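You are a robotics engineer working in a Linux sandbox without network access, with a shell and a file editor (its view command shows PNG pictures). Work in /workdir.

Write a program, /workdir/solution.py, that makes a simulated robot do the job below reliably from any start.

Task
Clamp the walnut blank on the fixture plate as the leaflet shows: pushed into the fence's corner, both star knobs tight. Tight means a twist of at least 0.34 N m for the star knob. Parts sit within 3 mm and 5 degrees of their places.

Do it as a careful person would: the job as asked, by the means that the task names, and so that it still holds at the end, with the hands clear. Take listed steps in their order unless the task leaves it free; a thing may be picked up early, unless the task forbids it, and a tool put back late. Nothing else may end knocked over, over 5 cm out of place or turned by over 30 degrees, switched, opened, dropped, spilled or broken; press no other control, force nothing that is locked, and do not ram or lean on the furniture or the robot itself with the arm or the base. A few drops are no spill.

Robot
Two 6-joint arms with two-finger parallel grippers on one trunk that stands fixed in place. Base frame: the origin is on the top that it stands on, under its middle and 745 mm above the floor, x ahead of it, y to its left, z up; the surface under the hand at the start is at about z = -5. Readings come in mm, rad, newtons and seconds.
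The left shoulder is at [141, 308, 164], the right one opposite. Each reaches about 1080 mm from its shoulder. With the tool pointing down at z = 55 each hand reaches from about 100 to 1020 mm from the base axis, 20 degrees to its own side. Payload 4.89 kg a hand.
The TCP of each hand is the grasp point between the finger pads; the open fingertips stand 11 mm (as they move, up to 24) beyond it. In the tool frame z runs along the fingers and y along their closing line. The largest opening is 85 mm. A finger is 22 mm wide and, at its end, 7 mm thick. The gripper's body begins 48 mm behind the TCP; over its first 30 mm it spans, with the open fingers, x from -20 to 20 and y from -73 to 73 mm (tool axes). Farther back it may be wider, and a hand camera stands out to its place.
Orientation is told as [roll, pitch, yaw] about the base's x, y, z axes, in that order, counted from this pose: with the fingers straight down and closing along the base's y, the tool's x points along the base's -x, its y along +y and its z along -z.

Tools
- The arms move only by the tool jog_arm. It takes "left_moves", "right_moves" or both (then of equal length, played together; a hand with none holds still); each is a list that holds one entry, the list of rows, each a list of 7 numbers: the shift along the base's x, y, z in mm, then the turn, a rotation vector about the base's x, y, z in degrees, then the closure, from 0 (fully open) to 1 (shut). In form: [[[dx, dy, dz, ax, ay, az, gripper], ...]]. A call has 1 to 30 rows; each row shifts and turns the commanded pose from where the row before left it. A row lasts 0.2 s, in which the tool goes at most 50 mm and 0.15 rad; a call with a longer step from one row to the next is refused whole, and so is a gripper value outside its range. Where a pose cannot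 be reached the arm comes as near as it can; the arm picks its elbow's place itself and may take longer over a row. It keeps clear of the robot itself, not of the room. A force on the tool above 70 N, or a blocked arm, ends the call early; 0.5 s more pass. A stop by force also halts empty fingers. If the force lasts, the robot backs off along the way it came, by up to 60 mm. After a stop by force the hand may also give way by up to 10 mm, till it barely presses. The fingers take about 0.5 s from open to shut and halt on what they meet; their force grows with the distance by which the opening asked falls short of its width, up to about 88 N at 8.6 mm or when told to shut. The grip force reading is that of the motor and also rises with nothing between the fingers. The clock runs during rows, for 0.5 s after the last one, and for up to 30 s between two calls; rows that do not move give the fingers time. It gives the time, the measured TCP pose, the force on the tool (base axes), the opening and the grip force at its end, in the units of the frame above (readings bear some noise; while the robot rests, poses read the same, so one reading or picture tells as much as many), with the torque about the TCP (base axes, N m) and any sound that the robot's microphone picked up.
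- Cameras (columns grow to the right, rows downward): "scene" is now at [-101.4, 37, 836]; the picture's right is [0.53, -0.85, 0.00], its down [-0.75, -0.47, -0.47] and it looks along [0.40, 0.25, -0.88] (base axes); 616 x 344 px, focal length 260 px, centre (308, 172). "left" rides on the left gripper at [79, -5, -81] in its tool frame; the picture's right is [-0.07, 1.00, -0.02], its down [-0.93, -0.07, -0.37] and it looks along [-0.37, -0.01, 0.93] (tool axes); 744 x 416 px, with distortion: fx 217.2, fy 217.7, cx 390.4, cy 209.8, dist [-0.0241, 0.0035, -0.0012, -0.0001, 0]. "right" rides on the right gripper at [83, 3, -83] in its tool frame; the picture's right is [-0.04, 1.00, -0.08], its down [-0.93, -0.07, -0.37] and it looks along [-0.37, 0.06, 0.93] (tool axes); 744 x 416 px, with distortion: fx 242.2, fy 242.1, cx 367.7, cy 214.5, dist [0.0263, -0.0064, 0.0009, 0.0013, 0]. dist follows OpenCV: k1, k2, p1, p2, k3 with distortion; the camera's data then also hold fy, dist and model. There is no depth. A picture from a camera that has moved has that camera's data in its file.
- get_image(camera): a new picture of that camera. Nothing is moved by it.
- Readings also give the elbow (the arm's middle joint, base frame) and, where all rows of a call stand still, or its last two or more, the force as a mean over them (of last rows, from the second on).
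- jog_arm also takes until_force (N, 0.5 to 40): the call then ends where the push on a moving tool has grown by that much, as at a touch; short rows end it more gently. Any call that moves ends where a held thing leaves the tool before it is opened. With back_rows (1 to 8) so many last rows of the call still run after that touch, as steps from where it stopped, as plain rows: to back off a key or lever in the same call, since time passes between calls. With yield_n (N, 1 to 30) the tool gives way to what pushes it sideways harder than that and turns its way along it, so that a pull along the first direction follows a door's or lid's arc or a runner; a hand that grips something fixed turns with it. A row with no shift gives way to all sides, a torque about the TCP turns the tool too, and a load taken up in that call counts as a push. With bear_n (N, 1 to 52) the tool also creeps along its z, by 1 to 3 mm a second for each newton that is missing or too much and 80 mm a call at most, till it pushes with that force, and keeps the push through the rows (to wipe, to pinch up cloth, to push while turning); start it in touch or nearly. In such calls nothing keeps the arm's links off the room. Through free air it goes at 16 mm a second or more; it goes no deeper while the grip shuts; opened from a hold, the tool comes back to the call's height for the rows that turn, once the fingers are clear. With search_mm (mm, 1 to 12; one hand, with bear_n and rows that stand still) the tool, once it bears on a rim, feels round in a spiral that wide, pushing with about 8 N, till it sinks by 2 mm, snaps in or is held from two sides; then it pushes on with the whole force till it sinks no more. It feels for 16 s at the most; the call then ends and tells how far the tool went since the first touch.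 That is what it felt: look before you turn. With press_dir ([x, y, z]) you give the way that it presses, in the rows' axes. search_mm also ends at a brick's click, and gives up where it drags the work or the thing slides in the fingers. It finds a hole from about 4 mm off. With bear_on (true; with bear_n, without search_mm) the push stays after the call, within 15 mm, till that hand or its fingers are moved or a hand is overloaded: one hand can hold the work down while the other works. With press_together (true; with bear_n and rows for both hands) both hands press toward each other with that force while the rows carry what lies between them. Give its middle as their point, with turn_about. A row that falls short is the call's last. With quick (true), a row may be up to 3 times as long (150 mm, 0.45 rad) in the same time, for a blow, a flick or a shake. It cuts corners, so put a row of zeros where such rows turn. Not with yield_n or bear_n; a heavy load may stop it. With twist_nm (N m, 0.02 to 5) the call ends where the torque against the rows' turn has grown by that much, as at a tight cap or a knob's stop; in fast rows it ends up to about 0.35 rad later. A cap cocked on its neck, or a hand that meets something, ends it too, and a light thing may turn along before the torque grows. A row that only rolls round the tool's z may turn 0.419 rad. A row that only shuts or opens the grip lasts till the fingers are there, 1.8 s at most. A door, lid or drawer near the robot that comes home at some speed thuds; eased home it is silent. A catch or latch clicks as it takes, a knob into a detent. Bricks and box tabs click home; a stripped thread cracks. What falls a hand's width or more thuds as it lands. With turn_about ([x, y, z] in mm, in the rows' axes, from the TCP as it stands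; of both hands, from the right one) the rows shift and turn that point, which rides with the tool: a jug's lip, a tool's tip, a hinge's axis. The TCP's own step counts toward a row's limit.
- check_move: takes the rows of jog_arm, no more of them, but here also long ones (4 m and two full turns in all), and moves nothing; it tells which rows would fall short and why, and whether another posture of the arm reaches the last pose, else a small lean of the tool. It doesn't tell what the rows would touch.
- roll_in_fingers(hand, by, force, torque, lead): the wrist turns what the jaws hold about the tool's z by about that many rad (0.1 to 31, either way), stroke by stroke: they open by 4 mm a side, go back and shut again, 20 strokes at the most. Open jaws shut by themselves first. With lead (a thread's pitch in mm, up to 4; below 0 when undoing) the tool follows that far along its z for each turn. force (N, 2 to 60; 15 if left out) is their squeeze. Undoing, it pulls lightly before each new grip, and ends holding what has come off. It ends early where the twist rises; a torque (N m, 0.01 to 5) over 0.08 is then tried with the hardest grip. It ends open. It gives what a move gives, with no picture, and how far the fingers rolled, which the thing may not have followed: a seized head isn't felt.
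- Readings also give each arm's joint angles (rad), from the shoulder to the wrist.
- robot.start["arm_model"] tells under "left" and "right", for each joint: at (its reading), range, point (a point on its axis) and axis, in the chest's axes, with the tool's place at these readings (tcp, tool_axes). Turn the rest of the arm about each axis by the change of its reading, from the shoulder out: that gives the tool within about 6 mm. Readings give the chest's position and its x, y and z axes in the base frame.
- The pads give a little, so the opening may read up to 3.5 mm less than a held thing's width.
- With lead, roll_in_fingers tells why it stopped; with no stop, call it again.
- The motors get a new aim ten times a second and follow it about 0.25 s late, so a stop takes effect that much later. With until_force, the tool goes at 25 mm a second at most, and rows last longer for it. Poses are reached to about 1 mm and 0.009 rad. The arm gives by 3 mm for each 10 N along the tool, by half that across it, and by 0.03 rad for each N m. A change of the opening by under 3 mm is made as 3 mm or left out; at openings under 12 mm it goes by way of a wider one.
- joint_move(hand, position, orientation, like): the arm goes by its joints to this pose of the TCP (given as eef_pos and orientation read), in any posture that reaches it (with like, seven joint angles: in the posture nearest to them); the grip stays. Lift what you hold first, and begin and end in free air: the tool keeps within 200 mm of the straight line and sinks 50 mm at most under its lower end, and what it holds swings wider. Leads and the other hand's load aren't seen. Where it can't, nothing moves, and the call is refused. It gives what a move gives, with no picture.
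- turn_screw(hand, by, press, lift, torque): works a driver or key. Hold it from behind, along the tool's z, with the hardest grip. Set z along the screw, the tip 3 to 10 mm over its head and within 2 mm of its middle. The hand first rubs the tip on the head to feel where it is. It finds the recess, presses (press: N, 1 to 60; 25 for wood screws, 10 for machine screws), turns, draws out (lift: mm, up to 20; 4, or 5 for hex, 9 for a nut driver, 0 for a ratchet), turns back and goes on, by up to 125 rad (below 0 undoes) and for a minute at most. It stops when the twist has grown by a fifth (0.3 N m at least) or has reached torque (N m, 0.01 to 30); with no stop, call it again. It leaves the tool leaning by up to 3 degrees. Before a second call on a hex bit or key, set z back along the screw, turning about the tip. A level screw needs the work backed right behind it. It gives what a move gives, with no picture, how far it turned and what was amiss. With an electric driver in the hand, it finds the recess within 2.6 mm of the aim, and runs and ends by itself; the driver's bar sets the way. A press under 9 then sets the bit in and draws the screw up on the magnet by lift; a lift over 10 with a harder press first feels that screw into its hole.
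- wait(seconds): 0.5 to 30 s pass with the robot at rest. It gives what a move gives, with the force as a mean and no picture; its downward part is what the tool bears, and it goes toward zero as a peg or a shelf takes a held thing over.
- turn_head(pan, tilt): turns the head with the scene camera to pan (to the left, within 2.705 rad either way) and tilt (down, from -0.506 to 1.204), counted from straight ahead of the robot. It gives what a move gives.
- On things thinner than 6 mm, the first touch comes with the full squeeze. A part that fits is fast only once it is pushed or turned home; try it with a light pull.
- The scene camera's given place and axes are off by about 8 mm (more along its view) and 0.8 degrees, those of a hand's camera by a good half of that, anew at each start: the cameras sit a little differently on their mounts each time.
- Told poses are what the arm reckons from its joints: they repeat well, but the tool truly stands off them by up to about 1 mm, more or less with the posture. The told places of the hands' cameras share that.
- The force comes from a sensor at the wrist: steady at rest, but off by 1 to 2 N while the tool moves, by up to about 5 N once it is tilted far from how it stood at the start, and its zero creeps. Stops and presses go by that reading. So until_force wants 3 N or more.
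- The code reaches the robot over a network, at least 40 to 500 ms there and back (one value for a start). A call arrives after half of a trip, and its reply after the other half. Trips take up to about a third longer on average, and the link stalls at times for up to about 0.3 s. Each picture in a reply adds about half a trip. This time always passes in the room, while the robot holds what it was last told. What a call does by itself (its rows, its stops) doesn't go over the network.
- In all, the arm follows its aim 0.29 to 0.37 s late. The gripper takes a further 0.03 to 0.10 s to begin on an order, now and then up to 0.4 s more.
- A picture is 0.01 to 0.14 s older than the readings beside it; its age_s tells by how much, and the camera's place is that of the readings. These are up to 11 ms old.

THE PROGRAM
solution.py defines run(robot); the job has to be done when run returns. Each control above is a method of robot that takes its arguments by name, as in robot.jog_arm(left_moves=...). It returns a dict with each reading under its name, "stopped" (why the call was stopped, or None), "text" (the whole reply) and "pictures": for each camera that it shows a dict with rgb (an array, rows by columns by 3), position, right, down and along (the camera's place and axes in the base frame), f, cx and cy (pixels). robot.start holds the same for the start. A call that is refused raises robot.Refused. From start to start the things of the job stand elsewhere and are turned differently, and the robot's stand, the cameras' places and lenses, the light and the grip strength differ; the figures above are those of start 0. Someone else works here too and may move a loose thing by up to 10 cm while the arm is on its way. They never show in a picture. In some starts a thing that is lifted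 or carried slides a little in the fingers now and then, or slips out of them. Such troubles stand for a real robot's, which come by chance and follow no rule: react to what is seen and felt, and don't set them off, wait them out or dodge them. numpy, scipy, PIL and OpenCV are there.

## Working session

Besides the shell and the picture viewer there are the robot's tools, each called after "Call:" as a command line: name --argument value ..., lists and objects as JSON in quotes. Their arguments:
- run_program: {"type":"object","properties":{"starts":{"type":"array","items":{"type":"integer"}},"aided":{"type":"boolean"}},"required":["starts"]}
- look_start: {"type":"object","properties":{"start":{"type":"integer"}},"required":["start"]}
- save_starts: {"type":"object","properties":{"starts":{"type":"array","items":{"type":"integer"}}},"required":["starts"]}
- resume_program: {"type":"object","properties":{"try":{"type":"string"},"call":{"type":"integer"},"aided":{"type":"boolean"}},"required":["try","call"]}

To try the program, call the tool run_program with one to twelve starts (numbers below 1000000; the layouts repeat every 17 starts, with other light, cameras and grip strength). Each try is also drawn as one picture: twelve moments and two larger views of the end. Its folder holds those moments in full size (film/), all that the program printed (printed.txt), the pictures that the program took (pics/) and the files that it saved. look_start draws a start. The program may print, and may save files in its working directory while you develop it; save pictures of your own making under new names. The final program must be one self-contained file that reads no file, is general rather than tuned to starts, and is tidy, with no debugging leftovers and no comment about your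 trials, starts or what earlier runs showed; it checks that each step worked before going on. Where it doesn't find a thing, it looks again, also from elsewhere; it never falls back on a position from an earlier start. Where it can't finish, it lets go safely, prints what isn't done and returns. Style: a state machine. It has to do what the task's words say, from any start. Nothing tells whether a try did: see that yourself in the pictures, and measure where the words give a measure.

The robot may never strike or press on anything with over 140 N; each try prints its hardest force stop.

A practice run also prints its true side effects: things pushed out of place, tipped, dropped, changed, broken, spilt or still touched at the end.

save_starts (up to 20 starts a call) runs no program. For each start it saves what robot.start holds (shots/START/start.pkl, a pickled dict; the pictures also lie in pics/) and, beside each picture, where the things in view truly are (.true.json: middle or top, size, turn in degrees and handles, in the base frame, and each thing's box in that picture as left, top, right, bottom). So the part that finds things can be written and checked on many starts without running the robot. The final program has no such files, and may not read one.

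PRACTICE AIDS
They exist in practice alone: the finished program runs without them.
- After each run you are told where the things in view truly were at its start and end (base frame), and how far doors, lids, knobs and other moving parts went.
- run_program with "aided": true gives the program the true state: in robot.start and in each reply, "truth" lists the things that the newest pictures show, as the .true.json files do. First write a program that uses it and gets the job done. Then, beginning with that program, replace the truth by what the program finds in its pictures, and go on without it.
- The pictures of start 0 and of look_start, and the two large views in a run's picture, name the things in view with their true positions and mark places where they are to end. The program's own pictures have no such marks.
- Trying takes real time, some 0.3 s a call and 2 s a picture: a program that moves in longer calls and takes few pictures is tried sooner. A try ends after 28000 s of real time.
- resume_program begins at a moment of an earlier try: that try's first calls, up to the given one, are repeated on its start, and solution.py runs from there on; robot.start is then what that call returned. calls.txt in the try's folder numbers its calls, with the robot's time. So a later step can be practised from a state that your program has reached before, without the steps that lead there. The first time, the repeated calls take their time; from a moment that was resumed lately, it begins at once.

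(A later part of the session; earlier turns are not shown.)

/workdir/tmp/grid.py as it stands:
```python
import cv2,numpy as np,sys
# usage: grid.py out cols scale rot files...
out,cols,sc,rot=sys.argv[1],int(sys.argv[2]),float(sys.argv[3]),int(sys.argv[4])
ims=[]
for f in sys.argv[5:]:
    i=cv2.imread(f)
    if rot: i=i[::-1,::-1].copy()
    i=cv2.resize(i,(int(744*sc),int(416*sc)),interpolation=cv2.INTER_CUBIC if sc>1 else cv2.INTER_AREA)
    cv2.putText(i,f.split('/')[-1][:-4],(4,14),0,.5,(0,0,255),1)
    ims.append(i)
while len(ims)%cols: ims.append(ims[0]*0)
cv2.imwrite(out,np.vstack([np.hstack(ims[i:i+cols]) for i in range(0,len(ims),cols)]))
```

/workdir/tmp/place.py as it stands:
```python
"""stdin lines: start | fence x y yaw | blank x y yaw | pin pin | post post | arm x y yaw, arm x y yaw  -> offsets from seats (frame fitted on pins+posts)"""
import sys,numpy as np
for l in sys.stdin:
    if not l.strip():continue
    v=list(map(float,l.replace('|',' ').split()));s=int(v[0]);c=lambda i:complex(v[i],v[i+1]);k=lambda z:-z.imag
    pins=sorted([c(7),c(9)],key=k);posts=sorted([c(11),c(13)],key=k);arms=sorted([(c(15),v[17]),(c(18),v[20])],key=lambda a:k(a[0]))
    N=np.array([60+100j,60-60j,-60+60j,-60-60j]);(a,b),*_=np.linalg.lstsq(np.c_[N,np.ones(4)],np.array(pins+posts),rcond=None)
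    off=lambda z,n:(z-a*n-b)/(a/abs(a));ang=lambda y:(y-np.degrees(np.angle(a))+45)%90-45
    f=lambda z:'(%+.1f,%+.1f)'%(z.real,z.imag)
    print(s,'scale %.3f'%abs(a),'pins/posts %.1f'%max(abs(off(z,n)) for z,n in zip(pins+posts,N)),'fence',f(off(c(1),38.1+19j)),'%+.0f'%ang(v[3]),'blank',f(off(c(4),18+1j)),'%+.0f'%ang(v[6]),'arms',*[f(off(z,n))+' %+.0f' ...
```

```bash
cd /workdir && ./final && python3 tmp/lint.py
(./py tmp/stuck.py test 3 | tail -4) > tmp/s1.txt 2>&1 &
awk '/PLAN left clamp arm/{f=1} /PLAN right clamp arm/{f=0} f' runs/046_start6814/trace.txt | cut -c1-150 | head -75; wait; cat tmp/s1.txt
```

```text
2253 lines
[]
undefined set()
[]
[276] -- PLAN left clamp arm
[276] grasp left 0.6 0 [398.39 134.86  -0.08] False 5.0
[276] -- APPROACH left clamp arm
[280] sight arm 0.93 [-0.54  0.63  0.    0.    0.    0.43]
[280] -- PICK left clamp arm
[283] sight arm 0.9 [-0.41 -0.21  0.    0.    0.   -0.3 ]
[286] closed 0.15 [ 0.38  0.39 -0.38 -0.14  0.27  0.06] [-0.31  0.32  0.04]
[288] -- CARRY left clamp arm
[292] slid 0.89 [ 0.77  0.18  0.    0.    0.   -0.06]
[292] -- INSERT left clamp arm
[295] slid 0.91 [ 0.17 -0.3   0.    0.    0.   -0.08]
[295] plate 0.91 [-0.12 -0.17 -0.04 -0.    0.    0.04]
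[296] above [ 0.   -0.12 26.85 -0.16  0.04  0.32]
[297] lower [ 0.6  -0.12  3.55 -0.22 -0.18  0.32] [0.9 0.8 1.8]
[299] SEARCHED [ 0.2   1.58  2.65 -1.35 -1.7  -1.23] [ 0.4 -3.9  2.1]
[299] SETBACK the left clamp arm doesn't go home
[299] -- RECOVER left clamp arm
[301] -- CARRY left clamp arm
[305] slid 0.9 [-0.08  0.11  0.    0.    0.   -0.05]
[305] -- INSERT left clamp arm
[308] slid 0.88 [ 0.25 -0.19  0.    0.    0.   -0.04]
[308] plate 0.93 [-0.03 -0.03 -0.03 -0.    0.    0.01]
[309] above [-0.03  0.46 26.34  0.1  -0.09  0.1 ]
[310] lower [ 0.87 -0.04  3.84 -0.01 -0.06  0.1 ] [0.1 0.8 0.5]
[312] SEARCHED [ 0.27  0.46  2.14 -0.75 -1.57  0.73] [ 0.8 -0.2  0.5]
[312] SETBACK the left clamp arm doesn't go home
[312] -- RECOVER left clamp arm
[314] -- CARRY left clamp arm
[318] slid 0.9 [ 0.09  0.12  0.    0.    0.   -0.04]
[318] -- INSERT left clamp arm
[321] slid 0.87 [-0.23  0.17  0.    0.    0.    0.12]
[321] plate 0.92 [-0.13 -0.13 -0.09 -0.   -0.    0.02]
[322] above [-0.63 -0.58 26.7   0.05 -0.07  0.01]
[323] lower [ 0.67  0.22  3.5  -0.05 -0.46  0.01] [0.1 0.4 0.2]
[325] SEARCHED [ 0.47  0.12  2.3  -0.7  -1.41  1.09] [0.3 0.  0.7]
[325] SETBACK the left clamp arm doesn't go home
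[325] -- RECOVER left clamp arm
[327] -- SET_ASIDE left clamp arm
[331] slid 0.65 [-2.74 -0.11  6.79  0.   -5.59 -0.05]
[336] SETBACK the left clamp arm had to be set aside
[336] -- RECOVER left clamp arm
[337] -- CHOOSE left clamp arm
[337] -- LOOK_FOR left clamp arm
[341] look_for arm 1 [270.  41.  -0.] 0.68
[357] examine arm [270.08  41.29  -0.08] 3 [269.98  40.03  -0.08] 0.97 0
[357] -- CHOOSE left clamp arm
[357] -- PLAN left clamp arm
[357] grasp left 0.6 0 [269.98  40.03  -0.08] False 5.0
[357] -- APPROACH left clamp arm
[363] sight arm 0.93 [-0.21  1.18  0.    0.    0.    0.39]
[363] -- PICK left clamp arm
[366] sight arm 0.93 [-0.32 -0.06  0.    0.    0.   -0.14]
[368] closed 0.15 [-0.35  0.26  0.32  0.    0.    0.15] [0.19 0.47 0.22]
[370] -- CARRY left clamp arm
[374] slid 0.93 [ 0.34 -0.26  0.    0.    0.    0.01]
[374] -- INSERT left clamp arm
[377] slid 0.94 [-0.54  0.17  0.    0.    0.   -0.06]
[377] plate 0.91 [-0.17 -0.28  0.08 -0.    0.    0.  ]
[378] above [-0.37  0.05 27.43 -0.02  0.12 -0.07]
[379] lower [ 0.13  0.45 -0.27 -0.02  0.12 -0.07] [0.6 0.8 0.5]
[379] -- RELEASE left clamp arm
[382] -- CHECK left clamp arm
[384] plate 0.92 [-0.19  0.01 -0.32  0.    0.   -0.  ]
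[384] check 0.9 [0.14 0.46] left clamp arm
[384] plate 0.95 [-0.18  0.01 -0.32  0.    0.   -0.01]
[384] check 0.91 [0.93 1.39] blank
[384] -- CHOOSE right clamp arm
fence 1 1 1 1 1 1 1 1 1 1 1 1 1 1 1 1 1 1
blank 1 1 1 1 1 1 1 1 1 1 1 1 1 1 1 1 1 1
```

```bash
cd /workdir && ./final && python3 tmp/lint.py && cp solution.py tmp/final_v6.py && grep -n -i -E "open\(|pickle|truth|trace|debug" solution.py; diff tmp/final_v5.py solution.py
```

```text
2253 lines
[]
undefined set()
[]
826a827,834
>     def body(self):
>         """Points all through the part, up to just under its surface, as balls."""
>         pieces = [0.9 * piece[::1 + len(piece) // 16] + 0.1 * piece.mean(axis=0)
>                   for _, piece in self.shape.placed(self.frame)]
>         points = np.vstack([np.linspace(piece[:, None], piece, 9).reshape(-1, 3) for piece in pieces])
>         return np.pad(carry(self.frame, points), ((0, 0), (0, 1)))
> 
>     @property
1323a1332
> DRAGS = {"pin": [9], "fence": [18, 45, 75, 105], "blank": [18, 45, 75, 105], "arm": [18, 45], "washer": [18, 45]}
1359a1369
>         self.yaws = [0] if part.kind in ROUND else [0, math.pi]
1437d1446
<         yaws = [0] if self.part.kind in ROUND else [0, math.pi]
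1439c1448
<         for grip, pitch, arm, yaw in itertools.product(self.grips, PITCHES, arms, yaws):
---
>         for grip, pitch, arm, yaw in itertools.product(self.grips, PITCHES, arms, self.yaws):
1469a1479,1499
>     def ways_out(self, arms):
>         """Shifts of the part, best first: those that free it for a grasp, then those toward more room."""
>         part, body, sources = self.part, self.part.body, equal_poses(self.part)
>         holds = [(source, self.hold(source, grip, yaw, pitch * DEG)) for source, grip, yaw, pitch
>                  in itertools.product(sources, self.grips, self.yaws, (0, -16, 16, -35, 35))]
>         tools = [source @ hold for source, hold in holds if hold is not None]
>         untouched = self.solids.room(body) > 0
> 
>         def rank(shift):
>             gaps = np.array([self.solids.room(body + (*share * shift, 0)) for share in np.linspace(0.2, 1, 5)])
>             crowding = 3 * (gaps == 0).sum() + (np.exp(-gaps[-1] / 15) + 2 * np.exp(-gaps[-1] / 2)).sum()
>             crowding += sum(math.exp(3 - length((part.middle + shift - arm.shoulder)[:2]) / 40) for arm in arms)
>             frees = (gaps[:, untouched].all() and gaps[-1].all()
>                      and any(self.strain(arm, shifted(tool, shift)) < 12 for tool in tools for arm in arms))
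>             return not frees, crowding + length(shift) / 12
> 
>         shifts = lathe([(distance, 0) for distance in DRAGS.get(part.kind, [18])]) @ self.bench.plate[:3, :3].T
>         if not sources:
>             shifts = shifts[np.abs(unit(shifts) @ part.frame[:3, 0]) < 0.2]
>         return sorted(shifts, key=rank)
> 
1472,1473c1502
<         part, self.fingers = self.part, hand_balls(0)
<         corners = carry(part.frame, part.shape.corners)
---
>         part, shifts, self.fingers = self.part, self.ways_out(arms), hand_balls(0)
1475,1481c1504
<         top[2] = corners[:, 2].max()
<         corners[:, 2] = (corners[:, 2] + top[2]) / 2
< 
<         def crowding(shift):
<             gaps = self.solids.room(np.pad(corners + shift, ((0, 0), (0, 1))))
<             return ((np.exp(-gaps / 15) + 2 * np.exp(-gaps / 2)).sum()
<                     + sum(math.exp(3 - length((top + shift - arm.shoulder)[:2]) / 40) for arm in arms))
---
>         top[2] = carry(part.frame, part.shape.corners)[:, 2].max()
1490,1493c1513
<         shifts = circle(9 if part.kind == "pin" else 18, 0)
<         if not equal_poses(part):
<             shifts = shifts[np.abs(unit(shifts) @ part.frame[:3, 0]) < 0.2]
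<         for shift in sorted(shifts, key=crowding)[:6]:
---
>         for shift in shifts[:6]:
```

Call:
run_program --starts '[8500,8502,8504,8505,8506,8508,8509,8510,8512,8513,8514,8515]'

```text
start 8500: the program ran to its end; ended at 1408 s after 620 calls; force stops 0; side effects: none; picture: runs/048_start8500/film.png
truly, at the start (base frame, mm): corner fence middle [498.0, 606.0, 0.0], turned -106.0 degrees; walnut blank middle [401.0, 698.0, 3.0], turned 83.0 degrees; locating pin middle [484.0, 181.0, 14.0], turned 125.0 degrees; heel post middle [46.0, 91.0, 15.0], turned 105.0 degrees; clamp arm middle [431.0, 203.0, -1.0], turned -38.0 degrees; thick washer middle [526.0, 414.0, 5.0], turned 168.0 degrees; locating pin middle [499.0, 64.0, 14.0], turned 31.0 degrees; heel post middle [489.0, 253.0, 15.0], turned -160.0 degrees; clamp arm middle [431.0, 113.0, -1.0], turned 66.0 degrees; thick washer middle [509.0, 336.0, 5.0], turned 168.0 degrees; star knob middle [328.0, 50.0, 6.0], turned 145.0 degrees; star knob middle [193.0, 361.0, 6.0], turned -165.0 degrees; red gear middle [310.0, -41.0, 12.0], turned 148.0 degrees; short spacer middle [371.0, -121.0, -2.0], turned 153.0 degrees; short spacer middle [404.0, -155.0, -2.0], turned -149.0 degrees; tall spacer middle [289.0, -121.0, 5.0], turned -164.0 degrees
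truly, at the end (base frame, mm): corner fence middle [405.0, 418.0, 19.0], turned -102.0 degrees; walnut blank middle [383.0, 405.0, 21.0], turned 78.0 degrees; locating pin middle [409.0, 342.0, 19.0], turned 135.0 degrees; heel post middle [300.0, 365.0, 22.0], turned 36.0 degrees; clamp arm middle [351.0, 469.0, 34.0], turned -102.0 degrees; thick washer middle [360.0, 466.0, 41.0], turned 79.0 degrees; locating pin middle [440.0, 486.0, 19.0], turned 80.0 degrees; heel post middle [324.0, 474.0, 22.0], turned -143.0 degrees; clamp arm middle [327.0, 360.0, 34.0], turned -102.0 degrees; thick washer middle [337.0, 358.0, 41.0], turned 82.0 degrees; star knob middle [359.0, 466.0, 55.0], turned 166.0 degrees; star knob middle [337.0, 358.0, 55.0], turned 48.0 degrees; green gear middle [200.0, -169.0, 10.0], turned -113.0 degrees; yellow gear middle [205.0, -63.0, 12.0], turned -143.0 degrees; white gear middle [148.0, -255.0, 5.0], turned 153.0 degrees; tall spacer middle [289.0, -121.0, 5.0], turned -164.0 degrees
PICK: the left arm was held up: stopped in row 7 (left hand): the held thing left the tool; the commanded pose is now the measured one
RECOVER: the right heel post slipped out
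TIGHTEN: the pads slip on the right star knob
The right star knob is tight at 0.73 N m.
TIGHTEN: the pads slip on the left star knob
The left star knob is tight at 0.77 N m.

start 8502: the program ran to its end; ended at 1122 s after 595 calls; force stops 0; side effects: none; picture: runs/048_start8502/film.png
truly, at the start (base frame, mm): corner fence middle [456.0, 724.0, -4.0], turned -82.0 degrees; walnut blank middle [205.0, 600.0, -2.0], turned 76.0 degrees; heel post middle [435.0, 402.0, 11.0], turned -52.0 degrees; clamp arm middle [418.0, 269.0, -5.0], turned 106.0 degrees; thick washer middle [493.0, 467.0, 0.0], turned 174.0 degrees; heel post middle [347.0, 243.0, 11.0], turned 79.0 degrees; clamp arm middle [359.0, 161.0, -5.0], turned -105.0 degrees; thick washer middle [485.0, 387.0, 0.0], turned 174.0 degrees; star knob middle [168.0, 337.0, 2.0], turned -148.0 degrees; star knob middle [494.0, 151.0, 2.0], turned -124.0 degrees; red gear middle [371.0, 33.0, 7.0], turned 178.0 degrees; short spacer middle [407.0, -97.0, -6.0], turned 160.0 degrees; tall spacer middle [332.0, -69.0, 0.0], turned -162.0 degrees; short spacer middle [433.0, -172.0, -6.0], turned 115.0 degrees; short spacer middle [385.0, -163.0, -6.0], turned -172.0 degrees; tall spacer middle [305.0, -114.0, 0.0], turned 176.0 degrees
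truly, at the end (base frame, mm): corner fence middle [372.0, 457.0, 14.0], turned -96.0 degrees; walnut blank middle [352.0, 442.0, 17.0], turned 84.0 degrees; locating pin middle [385.0, 382.0, 14.0], turned 9.0 degrees; heel post middle [274.0, 393.0, 17.0], turned -88.0 degrees; clamp arm middle [302.0, 391.0, 30.0], turned -95.0 degrees; locating pin middle [400.0, 530.0, 14.0], turned -21.0 degrees; heel post middle [285.0, 504.0, 17.0], turned 109.0 degrees; clamp arm middle [313.0, 502.0, 30.0], turned -95.0 degrees; thick washer middle [310.0, 390.0, 37.0], turned 81.0 degrees; star knob middle [309.0, 390.0, 51.0], turned 157.0 degrees; star knob middle [323.0, 501.0, 51.0], turned 30.0 degrees; green gear middle [221.0, -159.0, 7.0], turned -49.0 degrees; yellow gear middle [241.0, -31.0, 5.0], turned -151.0 degrees; white gear middle [217.0, -276.0, 0.0], turned 169.0 degrees; tall spacer middle [299.0, -162.0, 0.0], turned 159.0 degrees; tall spacer middle [305.0, -114.0, 0.0], turned 176.0 degrees
The right star knob is tight at 0.63 N m.
The left star knob is tight at 0.71 N m.

start 8504: the program ran to its end; ended at 1357 s after 628 calls; force stops 0; side effects: none; picture: runs/048_start8504/film.png
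truly, at the start (base frame, mm): corner fence middle [445.0, 438.0, -3.0], turned -88.0 degrees; walnut blank middle [359.0, 605.0, 0.0], turned -91.0 degrees; heel post middle [490.0, 70.0, 12.0], turned 136.0 degrees; clamp arm middle [423.0, 10.0, -4.0], turned -167.0 degrees; thick washer middle [471.0, 269.0, 2.0], turned 176.0 degrees; heel post middle [203.0, 95.0, 12.0], turned 125.0 degrees; clamp arm middle [472.0, -54.0, -4.0], turned -28.0 degrees; thick washer middle [466.0, 189.0, 2.0], turned 176.0 degrees; star knob middle [137.0, 184.0, 3.0], turned 141.0 degrees; star knob middle [330.0, 60.0, 3.0], turned 1.0 degrees; red gear middle [312.0, -170.0, 8.0], turned -141.0 degrees; fixture leaflet middle [639.0, 263.0, 130.0], turned -95.0 degrees; short spacer middle [398.0, -250.0, -4.0], turned 119.0 degrees; tall spacer middle [336.0, -284.0, 2.0], turned 176.0 degrees
truly, at the end (base frame, mm): corner fence middle [351.0, 256.0, 16.0], turned -94.0 degrees; walnut blank middle [331.0, 241.0, 19.0], turned 86.0 degrees; locating pin middle [366.0, 181.0, 16.0], turned 71.0 degrees; heel post middle [254.0, 189.0, 19.0], turned 127.0 degrees; clamp arm middle [291.0, 299.0, 32.0], turned -94.0 degrees; thick washer middle [300.0, 298.0, 38.0], turned 89.0 degrees; locating pin middle [377.0, 330.0, 16.0], turned 161.0 degrees; heel post middle [262.0, 300.0, 19.0], turned 131.0 degrees; clamp arm middle [283.0, 187.0, 32.0], turned -93.0 degrees; thick washer middle [291.0, 186.0, 38.0], turned -96.0 degrees; star knob middle [290.0, 185.0, 52.0], turned -132.0 degrees; star knob middle [298.0, 298.0, 52.0], turned 141.0 degrees; yellow gear middle [198.0, -267.0, 7.0], turned -170.0 degrees; red gear middle [312.0, -170.0, 8.0], turned -141.0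 degrees; tall spacer middle [336.0, -284.0, 2.0], turned 176.0 degrees; fixture leaflet middle [639.0, 263.0, 130.0], turned -95.0 degrees
CARRY: the left arm was held up: stopped in row 25 (left hand): the held thing left the tool; the commanded pose is now the measured one
RECOVER: the blank slipped out
INSERT: the left heel post doesn't go home
INSERT: the left arm was held up: stopped in row 2 (left hand): the held thing left the tool; the commanded pose is now the measured one
RECOVER: the left heel post slipped out
The right star knob is tight at 0.61 N m.
The left star knob is tight at 0.62 N m.

start 8505: the program ran to its end; ended at 1182 s after 589 calls; force stops 0; side effects: none; picture: runs/048_start8505/film.png
truly, at the start (base frame, mm): corner fence middle [210.0, 815.0, -4.0], turned -128.0 degrees; walnut blank middle [447.0, 789.0, -1.0], turned -61.0 degrees; locating pin middle [491.0, 471.0, 10.0], turned -4.0 degrees; heel post middle [587.0, 154.0, 11.0], turned -144.0 degrees; clamp arm middle [233.0, 431.0, -5.0], turned -160.0 degrees; thick washer middle [538.0, 509.0, 1.0], turned 173.0 degrees; locating pin middle [538.0, 161.0, 10.0], turned 131.0 degrees; heel post middle [214.0, 511.0, 11.0], turned 159.0 degrees; clamp arm middle [477.0, 231.0, -5.0], turned -121.0 degrees; thick washer middle [528.0, 429.0, 1.0], turned 173.0 degrees; star knob middle [482.0, 333.0, 2.0], turned 7.0 degrees; star knob middle [270.0, 114.0, 2.0], turned -138.0 degrees; tall spacer middle [402.0, 8.0, 0.0], turned 165.0 degrees; short spacer middle [441.0, -21.0, -6.0], turned 165.0 degrees; red gear middle [377.0, 81.0, 5.0], turned 155.0 degrees; short spacer middle [456.0, -104.0, -6.0], turned -169.0 degrees
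truly, at the end (base frame, mm): corner fence middle [419.0, 502.0, 15.0], turned -97.0 degrees; walnut blank middle [398.0, 487.0, 18.0], turned -97.0 degrees; locating pin middle [430.0, 424.0, 15.0], turned 8.0 degrees; heel post middle [330.0, 553.0, 18.0], turned -124.0 degrees; clamp arm middle [344.0, 435.0, 31.0], turned -97.0 degrees; thick washer middle [367.0, 548.0, 38.0], turned 84.0 degrees; locating pin middle [449.0, 577.0, 15.0], turned -172.0 degrees; heel post middle [316.0, 438.0, 18.0], turned 155.0 degrees; clamp arm middle [359.0, 549.0, 31.0], turned -96.0 degrees; thick washer middle [354.0, 434.0, 38.0], turned 87.0 degrees; star knob middle [354.0, 434.0, 53.0], turned 45.0 degrees; star knob middle [369.0, 547.0, 53.0], turned -41.0 degrees; white gear middle [213.0, -195.0, 0.0], turned -179.0 degrees; green gear middle [218.0, -97.0, 7.0], turned -34.0 degrees; tall spacer middle [343.0, -133.0, 0.0], turned 147.0 degrees; yellow gear middle [328.0, -21.0, 5.0], turned 174.0 degrees
TIGHTEN: the pads slip on the right star knob
The right star knob is tight at 0.71 N m.
The left star knob is tight at 0.64 N m.

start 8506: the program ran to its end; ended at 1242 s after 602 calls; force stops 0; side effects: none; picture: runs/048_start8506/film.png
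truly, at the start (base frame, mm): corner fence middle [528.0, 612.0, 4.0], turned -108.0 degrees; walnut blank middle [360.0, 597.0, 7.0], turned -32.0 degrees; locating pin middle [209.0, 378.0, 18.0], turned -149.0 degrees; heel post middle [448.0, 233.0, 19.0], turned -68.0 degrees; clamp arm middle [69.0, 236.0, 3.0], turned -97.0 degrees; thick washer middle [515.0, 391.0, 9.0], turned 153.0 degrees; heel post middle [171.0, 420.0, 19.0], turned 116.0 degrees; clamp arm middle [408.0, 139.0, 3.0], turned 16.0 degrees; thick washer middle [497.0, 302.0, 9.0], turned 167.0 degrees; star knob middle [181.0, 281.0, 10.0], turned -17.0 degrees; star knob middle [517.0, 126.0, 10.0], turned 164.0 degrees; gear toy leaflet middle [476.0, -494.0, 132.0], turned -103.0 degrees; short spacer middle [363.0, -222.0, 2.0], turned 162.0 degrees; short spacer middle [404.0, -141.0, 2.0], turned 179.0 degrees; short spacer middle [321.0, -258.0, 2.0], turned 167.0 degrees; tall spacer middle [273.0, -247.0, 8.0], turned 167.0 degrees
truly, at the end (base frame, mm): corner fence middle [395.0, 385.0, 23.0], turned -103.0 degrees; walnut blank middle [373.0, 373.0, 26.0], turned 77.0 degrees; locating pin middle [398.0, 308.0, 23.0], turned 152.0 degrees; heel post middle [313.0, 443.0, 26.0], turned -49.0 degrees; clamp arm middle [315.0, 328.0, 39.0], turned -103.0 degrees; thick washer middle [350.0, 435.0, 46.0], turned 61.0 degrees; locating pin middle [432.0, 455.0, 23.0], turned 2.0 degrees; heel post middle [287.0, 334.0, 26.0], turned 104.0 degrees; clamp arm middle [341.0, 437.0, 39.0], turned -103.0 degrees; thick washer middle [324.0, 325.0, 46.0], turned 77.0 degrees; star knob middle [325.0, 324.0, 60.0], turned -60.0 degrees; star knob middle [350.0, 434.0, 60.0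], turned -49.0 degrees; yellow gear middle [165.0, -85.0, 15.0], turned 176.0 degrees; green gear middle [141.0, -193.0, 14.0], turned -155.0 degrees; tall spacer middle [276.0, -188.0, 8.0], turned 155.0 degrees; tall spacer middle [296.0, -146.0, 8.0], turned 167.0 degrees
The right star knob is tight at 0.65 N m.
TIGHTEN: the pads slip on the left star knob
The left star knob is tight at 0.67 N m.

start 8508: the program ran to its end; ended at 1247 s after 629 calls; force stops 0; side effects: none; picture: runs/048_start8508/film.png
truly, at the start (base frame, mm): corner fence middle [424.0, 353.0, -1.0], turned -87.0 degrees; walnut blank middle [142.0, 239.0, 2.0], turned 36.0 degrees; locating pin middle [406.0, -351.0, 13.0], turned -58.0 degrees; heel post middle [225.0, 34.0, 14.0], turned 41.0 degrees; clamp arm middle [364.0, -304.0, -2.0], turned 138.0 degrees; thick washer middle [502.0, 75.0, 4.0], turned 175.0 degrees; locating pin middle [542.0, -243.0, 13.0], turned -2.0 degrees; clamp arm middle [86.0, -177.0, -2.0], turned 149.0 degrees; thick washer middle [495.0, -4.0, 4.0], turned 175.0 degrees; star knob middle [207.0, -119.0, 5.0], turned 26.0 degrees; star knob middle [362.0, -210.0, 5.0], turned -38.0 degrees; fixture leaflet middle [643.0, 32.0, 135.0], turned -95.0 degrees; red gear middle [366.0, -389.0, 8.0], turned 135.0 degrees; short spacer middle [462.0, -532.0, -3.0], turned 174.0 degrees; short spacer middle [411.0, -515.0, -3.0], turned -149.0 degrees
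truly, at the end (base frame, mm): corner fence middle [382.0, 65.0, 18.0], turned -95.0 degrees; walnut blank middle [362.0, 49.0, 21.0], turned 85.0 degrees; locating pin middle [410.0, 140.0, 18.0], turned -19.0 degrees; heel post middle [292.0, 112.0, 21.0], turned 52.0 degrees; clamp arm middle [310.0, -5.0, 34.0], turned -94.0 degrees; thick washer middle [320.0, -5.0, 41.0], turned 83.0 degrees; locating pin middle [396.0, -13.0, 18.0], turned 113.0 degrees; heel post middle [282.0, -3.0, 21.0], turned -50.0 degrees; clamp arm middle [321.0, 110.0, 34.0], turned -94.0 degrees; thick washer middle [330.0, 109.0, 41.0], turned 88.0 degrees; star knob middle [321.0, -5.0, 56.0], turned 30.0 degrees; star knob middle [331.0, 107.0, 56.0], turned -41.0 degrees; fixture leaflet middle [643.0, 32.0, 135.0], turned -95.0 degrees
PICK: the right clamp arm isn't between the fingers
The right star knob is tight at 0.65 N m.
The left star knob is tight at 0.60 N m.

start 8509: the program ran to its end; ended at 1661 s after 782 calls; force stops 0; side effects: none; picture: runs/048_start8509/film.png
truly, at the start (base frame, mm): corner fence middle [361.0, 704.0, -1.0], turned -97.0 degrees; walnut blank middle [157.0, 683.0, 2.0], turned -17.0 degrees; heel post middle [463.0, 96.0, 15.0], turned 73.0 degrees; clamp arm middle [352.0, 197.0, -2.0], turned -29.0 degrees; thick washer middle [393.0, 436.0, 4.0], turned 176.0 degrees; heel post middle [321.0, 27.0, 15.0], turned -157.0 degrees; clamp arm middle [294.0, 145.0, -2.0], turned 50.0 degrees; thick washer middle [388.0, 356.0, 4.0], turned 176.0 degrees; star knob middle [-63.0, 332.0, 6.0], turned -51.0 degrees; star knob middle [156.0, 14.0, 6.0], turned -158.0 degrees; fixture leaflet middle [532.0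, 450.0, 117.0], turned -89.0 degrees; red gear middle [299.0, -46.0, 10.0], turned 146.0 degrees; short spacer middle [368.0, -146.0, -3.0], turned 174.0 degrees; tall spacer middle [252.0, -109.0, 4.0], turned -177.0 degrees; short spacer middle [323.0, -183.0, -3.0], turned 143.0 degrees; tall spacer middle [247.0, -155.0, 4.0], turned 169.0 degrees
truly, at the end (base frame, mm): corner fence middle [274.0, 422.0, 18.0], turned -94.0 degrees; walnut blank middle [254.0, 406.0, 21.0], turned -94.0 degrees; locating pin middle [290.0, 345.0, 18.0], turned -114.0 degrees; heel post middle [175.0, 352.0, 21.0], turned -110.0 degrees; clamp arm middle [210.0, 466.0, 35.0], turned -93.0 degrees; thick washer middle [213.0, 351.0, 42.0], turned -92.0 degrees; locating pin middle [300.0, 498.0, 18.0], turned -109.0 degrees; clamp arm middle [203.0, 351.0, 35.0], turned -94.0 degrees; thick washer middle [220.0, 465.0, 42.0], turned -74.0 degrees; star knob middle [213.0, 348.0, 56.0], turned -79.0 degrees; star knob middle [222.0, 464.0, 56.0], turned -22.0 degrees; fixture leaflet middle [532.0, 450.0, 117.0], turned -89.0 degrees; yellow gear middle [141.0, -86.0, 11.0], turned -119.0 degrees; green gear middle [116.0, -193.0, 10.0], turned -100.0 degrees; tall spacer middle [247.0, -155.0, 4.0], turned 169.0 degrees; tall spacer middle [252.0, -109.0, 4.0], turned -177.0 degrees
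PICK: the right arm was held up: stopped in row 9 (right hand): the held thing left the tool; the commanded pose is now the measured one
RECOVER: the right clamp arm slipped out
The right star knob is tight at 0.62 N m.
The left star knob is tight at 0.60 N m.

start 8510: the program ran to its end; ended at 1444 s after 711 calls; force stops 0; side effects: none; picture: runs/048_start8510/film.png
truly, at the start (base frame, mm): corner fence middle [357.0, 318.0, 3.0], turned -105.0 degrees; walnut blank middle [194.0, 283.0, 6.0], turned -139.0 degrees; heel post middle [186.0, -124.0, 18.0], turned -81.0 degrees; clamp arm middle [343.0, -118.0, 2.0], turned -100.0 degrees; thick washer middle [467.0, 89.0, 7.0], turned -178.0 degrees; locating pin middle [124.0, -211.0, 17.0], turned -14.0 degrees; heel post middle [362.0, -226.0, 18.0], turned -63.0 degrees; clamp arm middle [440.0, -159.0, 2.0], turned 166.0 degrees; thick washer middle [470.0, 9.0, 7.0], turned -178.0 degrees; star knob middle [344.0, -288.0, 9.0], turned 133.0 degrees; red gear middle [460.0, -400.0, 12.0], turned 174.0 degrees; fixture leaflet middle [635.0, 49.0, 134.0], turned -90.0 degrees; short spacer middle [461.0, -467.0, 1.0], turned 169.0 degrees; yellow gear middle [346.0, -415.0, 13.0], turned -122.0 degrees; short spacer middle [461.0, -523.0, 1.0], turned -162.0 degrees; tall spacer middle [373.0, -479.0, 7.0], turned 175.0 degrees
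truly, at the end (base frame, mm): corner fence middle [350.0, 64.0, 22.0], turned -88.0 degrees; walnut blank middle [331.0, 46.0, 25.0], turned -88.0 degrees; locating pin middle [373.0, -11.0, 22.0], turned -172.0 degrees; heel post middle [258.0, -15.0, 25.0], turned -82.0 degrees; clamp arm middle [284.0, 101.0, 38.0], turned -88.0 degrees; thick washer middle [293.0, 101.0, 45.0], turned 95.0 degrees; locating pin middle [368.0, 142.0, 22.0], turned 47.0 degrees; heel post middle [255.0, 100.0, 25.0], turned -52.0 degrees; clamp arm middle [287.0, -14.0, 38.0], turned -88.0 degrees; star knob middle [292.0, 102.0, 59.0], turned 145.0 degrees; star knob middle [296.0, -12.0, 59.0], turned 97.0 degrees; yellow gear middle [346.0, -415.0, 13.0], turned -122.0 degrees
TIGHTEN: the pads slip on the right star knob
TIGHTEN: the pads slip on the right star knob
TIGHTEN: the pads slip on the right star knob
The right star knob is tight at 0.61 N m.
TIGHTEN: the pads slip on the left star knob
TIGHTEN: the pads slip on the left star knob
TIGHTEN: the pads slip on the left star knob
The left star knob is tight at 0.62 N m.

start 8512: the program ran to its end; ended at 1183 s after 590 calls; force stops 0; side effects: none; picture: runs/048_start8512/film.png
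truly, at the start (base frame, mm): corner fence middle [320.0, 755.0, 2.0], turned 13.0 degrees; walnut blank middle [508.0, 667.0, 4.0], turned 109.0 degrees; locating pin middle [408.0, 272.0, 16.0], turned -175.0 degrees; heel post middle [484.0, 113.0, 17.0], turned 100.0 degrees; clamp arm middle [429.0, 95.0, 1.0], turned 1.0 degrees; thick washer middle [532.0, 451.0, 6.0], turned 170.0 degrees; locating pin middle [379.0, 231.0, 16.0], turned 53.0 degrees; heel post middle [226.0, 574.0, 17.0], turned -85.0 degrees; clamp arm middle [322.0, 112.0, 1.0], turned 25.0 degrees; thick washer middle [519.0, 372.0, 6.0], turned 170.0 degrees; star knob middle [485.0, 300.0, 8.0], turned -102.0 degrees; star knob middle [226.0, 409.0, 8.0], turned -3.0 degrees; red gear middle [413.0, 3.0, 12.0], turned 137.0 degrees; yellow gear middle [290.0, 20.0, 11.0], turned 173.0 degrees; tall spacer middle [333.0, -79.0, 7.0], turned -176.0 degrees; short spacer middle [461.0, -96.0, 0.0], turned 147.0 degrees
truly, at the end (base frame, mm): corner fence middle [412.0, 450.0, 20.0], turned -100.0 degrees; walnut blank middle [391.0, 436.0, 23.0], turned 80.0 degrees; locating pin middle [420.0, 372.0, 20.0], turned -145.0 degrees; heel post middle [326.0, 503.0, 23.0], turned 141.0 degrees; clamp arm middle [336.0, 387.0, 36.0], turned -100.0 degrees; locating pin middle [445.0, 522.0, 20.0], turned 95.0 degrees; heel post middle [307.0, 391.0, 23.0], turned -127.0 degrees; clamp arm middle [354.0, 499.0, 36.0], turned -99.0 degrees; thick washer middle [344.0, 385.0, 43.0], turned 78.0 degrees; star knob middle [363.0, 496.0, 58.0], turned -135.0 degrees; star knob middle [346.0, 384.0, 58.0], turned -25.0 degrees; green gear middle [217.0, -128.0, 13.0], turned -122.0 degrees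; white gear middle [220.0, -268.0, 6.0], turned -174.0 degrees; tall spacer middle [312.0, -188.0, 7.0], turned 149.0 degrees; tall spacer middle [336.0, -137.0, 7.0], turned 170.0 degrees; tall spacer middle [333.0, -79.0, 7.0], turned -176.0 degrees
The right star knob is tight at 0.63 N m.
The left star knob is tight at 0.61 N m.

start 8513: the program ran to its end; ended at 1090 s after 591 calls; force stops 0; side effects: none; picture: runs/048_start8513/film.png
truly, at the start (base frame, mm): corner fence middle [411.0, 445.0, 0.0], turned -92.0 degrees; walnut blank middle [95.0, 265.0, 3.0], turned 47.0 degrees; heel post middle [427.0, 30.0, 15.0], turned -144.0 degrees; clamp arm middle [236.0, -171.0, -1.0], turned -174.0 degrees; thick washer middle [486.0, 221.0, 5.0], turned 175.0 degrees; heel post middle [197.0, -112.0, 15.0], turned -31.0 degrees; clamp arm middle [481.0, -9.0, -1.0], turned -2.0 degrees; thick washer middle [479.0, 141.0, 5.0], turned 175.0 degrees; star knob middle [390.0, -168.0, 6.0], turned 9.0 degrees; star knob middle [113.0, -23.0, 6.0], turned 32.0 degrees; fixture leaflet middle [616.0, 93.0, 118.0], turned -95.0 degrees; red gear middle [337.0, -247.0, 11.0], turned 177.0 degrees; tall spacer middle [321.0, -306.0, 4.0], turned 178.0 degrees; short spacer middle [440.0, -339.0, -2.0], turned 179.0 degrees; yellow gear middle [255.0, -267.0, 9.0], turned -110.0 degrees
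truly, at the end (base frame, mm): corner fence middle [367.0, 211.0, 19.0], turned -95.0 degrees; walnut blank middle [346.0, 195.0, 22.0], turned 85.0 degrees; locating pin middle [381.0, 133.0, 19.0], turned -110.0 degrees; heel post middle [277.0, 258.0, 22.0], turned -159.0 degrees; clamp arm middle [306.0, 256.0, 35.0], turned -95.0 degrees; locating pin middle [395.0, 286.0, 19.0], turned -50.0 degrees; heel post middle [265.0, 144.0, 22.0], turned -98.0 degrees; clamp arm middle [294.0, 141.0, 35.0], turned -96.0 degrees; star knob middle [315.0, 253.0, 57.0], turned -69.0 degrees; star knob middle [305.0, 141.0, 57.0], turned 62.0 degrees; fixture leaflet middle [616.0, 93.0, 118.0], turned -95.0 degrees; yellow gear middle [255.0, -267.0, 9.0], turned -110.0 degrees; green gear middle [260.0, -373.0, 9.0], turned -104.0 degrees
The right star knob is tight at 0.66 N m.
The left star knob is tight at 0.70 N m.

start 8514: the program ran to its end; ended at 1095 s after 584 calls; force stops 0; side effects: none; picture: runs/048_start8514/film.png
truly, at the start (base frame, mm): corner fence middle [354.0, 685.0, 1.0], turned -65.0 degrees; walnut blank middle [513.0, 610.0, 4.0], turned 60.0 degrees; locating pin middle [417.0, 203.0, 15.0], turned -46.0 degrees; heel post middle [287.0, 511.0, 16.0], turned 5.0 degrees; clamp arm middle [398.0, 135.0, 0.0], turned 49.0 degrees; thick washer middle [555.0, 384.0, 5.0], turned 165.0 degrees; locating pin middle [523.0, 243.0, 15.0], turned -71.0 degrees; heel post middle [100.0, 144.0, 16.0], turned -20.0 degrees; clamp arm middle [445.0, 45.0, 0.0], turned 138.0 degrees; thick washer middle [534.0, 306.0, 5.0], turned 165.0 degrees; star knob middle [479.0, 175.0, 7.0], turned -99.0 degrees; star knob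 middle [363.0, 51.0, 7.0], turned 107.0 degrees; red gear middle [396.0, -35.0, 10.0], turned 168.0 degrees; short spacer middle [346.0, -143.0, -1.0], turned 158.0 degrees; tall spacer middle [281.0, -126.0, 4.0], turned -169.0 degrees; short spacer middle [415.0, -210.0, -1.0], turned -155.0 degrees
truly, at the end (base frame, mm): corner fence middle [436.0, 394.0, 20.0], turned -105.0 degrees; walnut blank middle [412.0, 382.0, 23.0], turned 75.0 degrees; locating pin middle [476.0, 464.0, 20.0], turned 1.0 degrees; heel post middle [324.0, 343.0, 23.0], turned -15.0 degrees; clamp arm middle [382.0, 448.0, 36.0], turned -104.0 degrees; thick washer middle [391.0, 447.0, 44.0], turned 76.0 degrees; locating pin middle [437.0, 314.0, 20.0], turned -60.0 degrees; heel post middle [353.0, 456.0, 23.0], turned 35.0 degrees; clamp arm middle [352.0, 336.0, 36.0], turned -104.0 degrees; thick washer middle [360.0, 334.0, 44.0], turned 72.0 degrees; star knob middle [362.0, 333.0, 58.0], turned -20.0 degrees; star knob middle [389.0, 445.0, 58.0], turned -141.0 degrees; green gear middle [192.0, -150.0, 12.0], turned -106.0 degrees; tall spacer middle [281.0, -126.0, 4.0], turned -169.0 degrees; tall spacer middle [297.0, -176.0, 4.0], turned -178.0 degrees; tall spacer middle [283.0, -237.0, 4.0], turned 165.0 degrees
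The right star knob is tight at 0.67 N m.
The left star knob is tight at 0.61 N m.

start 8515: the program ran to its end; ended at 1213 s after 632 calls; force stops 0; side effects: none; picture: runs/048_start8515/film.png
truly, at the start (base frame, mm): corner fence middle [208.0, 438.0, -3.0], turned -53.0 degrees; walnut blank middle [-11.0, 248.0, 0.0], turned -46.0 degrees; locating pin middle [274.0, 334.0, 12.0], turned 53.0 degrees; heel post middle [281.0, 41.0, 13.0], turned -13.0 degrees; clamp arm middle [360.0, 63.0, -4.0], turned -86.0 degrees; thick washer middle [332.0, 251.0, 2.0], turned -176.0 degrees; heel post middle [246.0, -19.0, 2.0], turned 96.0 degrees; clamp arm middle [345.0, -54.0, -4.0], turned -79.0 degrees; thick washer middle [339.0, 172.0, 2.0], turned -176.0 degrees; star knob middle [-30.0, 123.0, 3.0], turned 170.0 degrees; star knob middle [122.0, -157.0, 3.0], turned -171.0 degrees; fixture leaflet middle [465.0, 323.0, 115.0], turned -80.0 degrees; red gear middle [262.0, -199.0, 8.0], turned 161.0 degrees
truly, at the end (base frame, mm): corner fence middle [217.0, 221.0, 17.0], turned -86.0 degrees; walnut blank middle [199.0, 203.0, 19.0], turned -86.0 degrees; locating pin middle [244.0, 146.0, 17.0], turned 93.0 degrees; heel post middle [118.0, 254.0, 19.0], turned 19.0 degrees; clamp arm middle [157.0, 140.0, 33.0], turned -85.0 degrees; thick washer middle [165.0, 140.0, 40.0], turned 92.0 degrees; locating pin middle [232.0, 301.0, 17.0], turned -27.0 degrees; heel post middle [127.0, 137.0, 19.0], turned 65.0 degrees; clamp arm middle [147.0, 256.0, 33.0], turned -85.0 degrees; thick washer middle [157.0, 256.0, 40.0], turned 95.0 degrees; star knob middle [166.0, 138.0, 55.0], turned -85.0 degrees; star knob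 middle [157.0, 255.0, 55.0], turned -85.0 degrees; yellow gear middle [147.0, -260.0, 8.0], turned -168.0 degrees; red gear middle [262.0, -199.0, 8.0], turned 161.0 degrees; tall spacer middle [258.0, -322.0, 2.0], turned -158.0 degrees; green gear middle [186.0, -389.0, 7.0], turned -61.0 degrees
APPROACH: the right arm has no free way
APPROACH: the right arm has no free way
PICK: the fingers met something on their way down
The right star knob is tight at 0.63 N m.
The left star knob is tight at 0.69 N m.
```

```bash
cd /workdir
python3 tmp/place.py <<'EOF'
8500 405 418 -102 383 405 78 409 342 440 486 300 365 324 474 351 469 -102 327 360 -102
8502 372 457 -96 352 442 84 385 382 400 530 274 393 285 504 302 391 -95 313 502 -95
8504 351 256 -94 331 241 86 366 181 377 330 254 189 262 300 291 299 -94 283 187 -93
8505 419 502 -97 398 487 -97 430 424 449 577 330 553 316 438 344 435 -97 359 549 -96
8506 395 385 -103 373 373 77 398 308 432 455 313 443 287 334 315 328 -103 341 437 -103
8508 382 65 -95 362 49 85 410 140 396 -13 292 112 282 -3 310 -5 -94 321 110 -94
8510 350 64 -88 331 46 -88 373 -11 368 142 258 -15 255 100 284 101 -88 287 -14 -88
8512 412 450 -100 391 436 80 420 372 445 522 326 503 307 391 336 387 -100 354 499 -99
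8513 367 211 -95 346 195 85 381 133 395 286 277 258 265 144 306 256 -95 294 141 -96
8514 436 394 -105 412 382 75 476 464 437 314 324 343 353 456 382 448 -104 352 336 -104
8515 217 221 -86 199 203 -86 244 146 232 301 118 254 127 137 157 140 -85 147 256 -85
EOF
python3 - <<'EOF'
import numpy as np
N=np.array([60+100j,60-60j,-60-60j]);(a,b),*_=np.linalg.lstsq(np.c_[N,np.ones(3)],np.array([300+498j,290+345j,175+352j]),rcond=None)
print('8509 (one post not listed; frame from 3 points)',[np.round((z-a*n-b)/(a/abs(a)),1) for z,n in((274+422j,38.1+19j),(254+406j,18+1j),(210+466j,-30+60j),(203+351j,-30-60j))],np.degrees(np.angle(a)).round(1))
EOF
F=""; for s in 8500 8502 8504 8505 8506 8508 8509 8510 8512 8513 8514 8515; do F="$F $(ls -v runs/048_start$s/pics/*.png | tail -1)"; done; python3 tmp/grid.py tmp/a.png 3 0.85 0 $F; python3 tmp/grid.py tmp/b.png 1 1.8 0 $(ls -v runs/048_start8509/pics/*.png | tail -2); cmp solution.py runs/048_start8500/solution.py && echo "solution.py is the tested file"
```

```text
8500 scale 0.925 pins/posts 0.4 fence (+0.4,+0.7) +0 blank (+0.3,-0.0) +0 arms (-0.2,+1.2) +0 (-0.5,+0.5) +0
8502 scale 0.930 pins/posts 0.1 fence (-0.1,-0.1) -0 blank (+0.2,-0.2) -0 arms (+0.1,+0.7) +1 (+0.2,+0.8) +1
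8504 scale 0.934 pins/posts 0.6 fence (+0.1,+0.2) +0 blank (+0.0,+0.6) +0 arms (+0.8,+0.5) +0 (+0.8,+0.3) +1
8505 scale 0.962 pins/posts 0.3 fence (+0.3,-0.1) +0 blank (+0.7,-0.2) +0 arms (+0.5,-0.2) +1 (-0.4,+0.2) +0
8506 scale 0.943 pins/posts 0.7 fence (+0.6,-0.0) +0 blank (+0.8,+0.3) +0 arms (+0.5,-0.2) +0 (-0.2,+0.9) +0
8508 scale 0.959 pins/posts 0.4 fence (-0.2,+0.6) +0 blank (+0.6,+0.2) +0 arms (+0.3,+0.7) +1 (-0.4,+0.3) +1
8510 scale 0.957 pins/posts 0.4 fence (+0.3,+0.2) +0 blank (+0.0,+0.1) +0 arms (+0.7,+0.1) +0 (+0.1,-0.1) +0
8512 scale 0.951 pins/posts 0.3 fence (+0.3,+0.6) -1 blank (+1.0,+0.4) -1 arms (-0.3,+0.4) +0 (+0.5,+1.0) -1
8513 scale 0.961 pins/posts 0.8 fence (+0.2,+0.6) +0 blank (+0.1,+0.0) +0 arms (+0.6,+0.3) +0 (-0.4,-0.1) -1
8514 scale 0.972 pins/posts 0.3 fence (+0.3,+0.7) -0 blank (-0.4,+0.5) -0 arms (+0.7,-0.4) +1 (-0.3,+0.2) +1
8515 scale 0.975 pins/posts 0.4 fence (+0.4,-0.1) -0 blank (+0.7,+0.9) -0 arms (-0.4,+0.1) +1 (+0.8,+0.7) +1
8509 (one post not listed; frame from 3 points) [np.complex128(0.1+0.2j), np.complex128(0.4+0.2j), np.complex128(-1.2+0.6j), np.complex128(-0.9+0.6j)] -3.7
solution.py is the tested file
```

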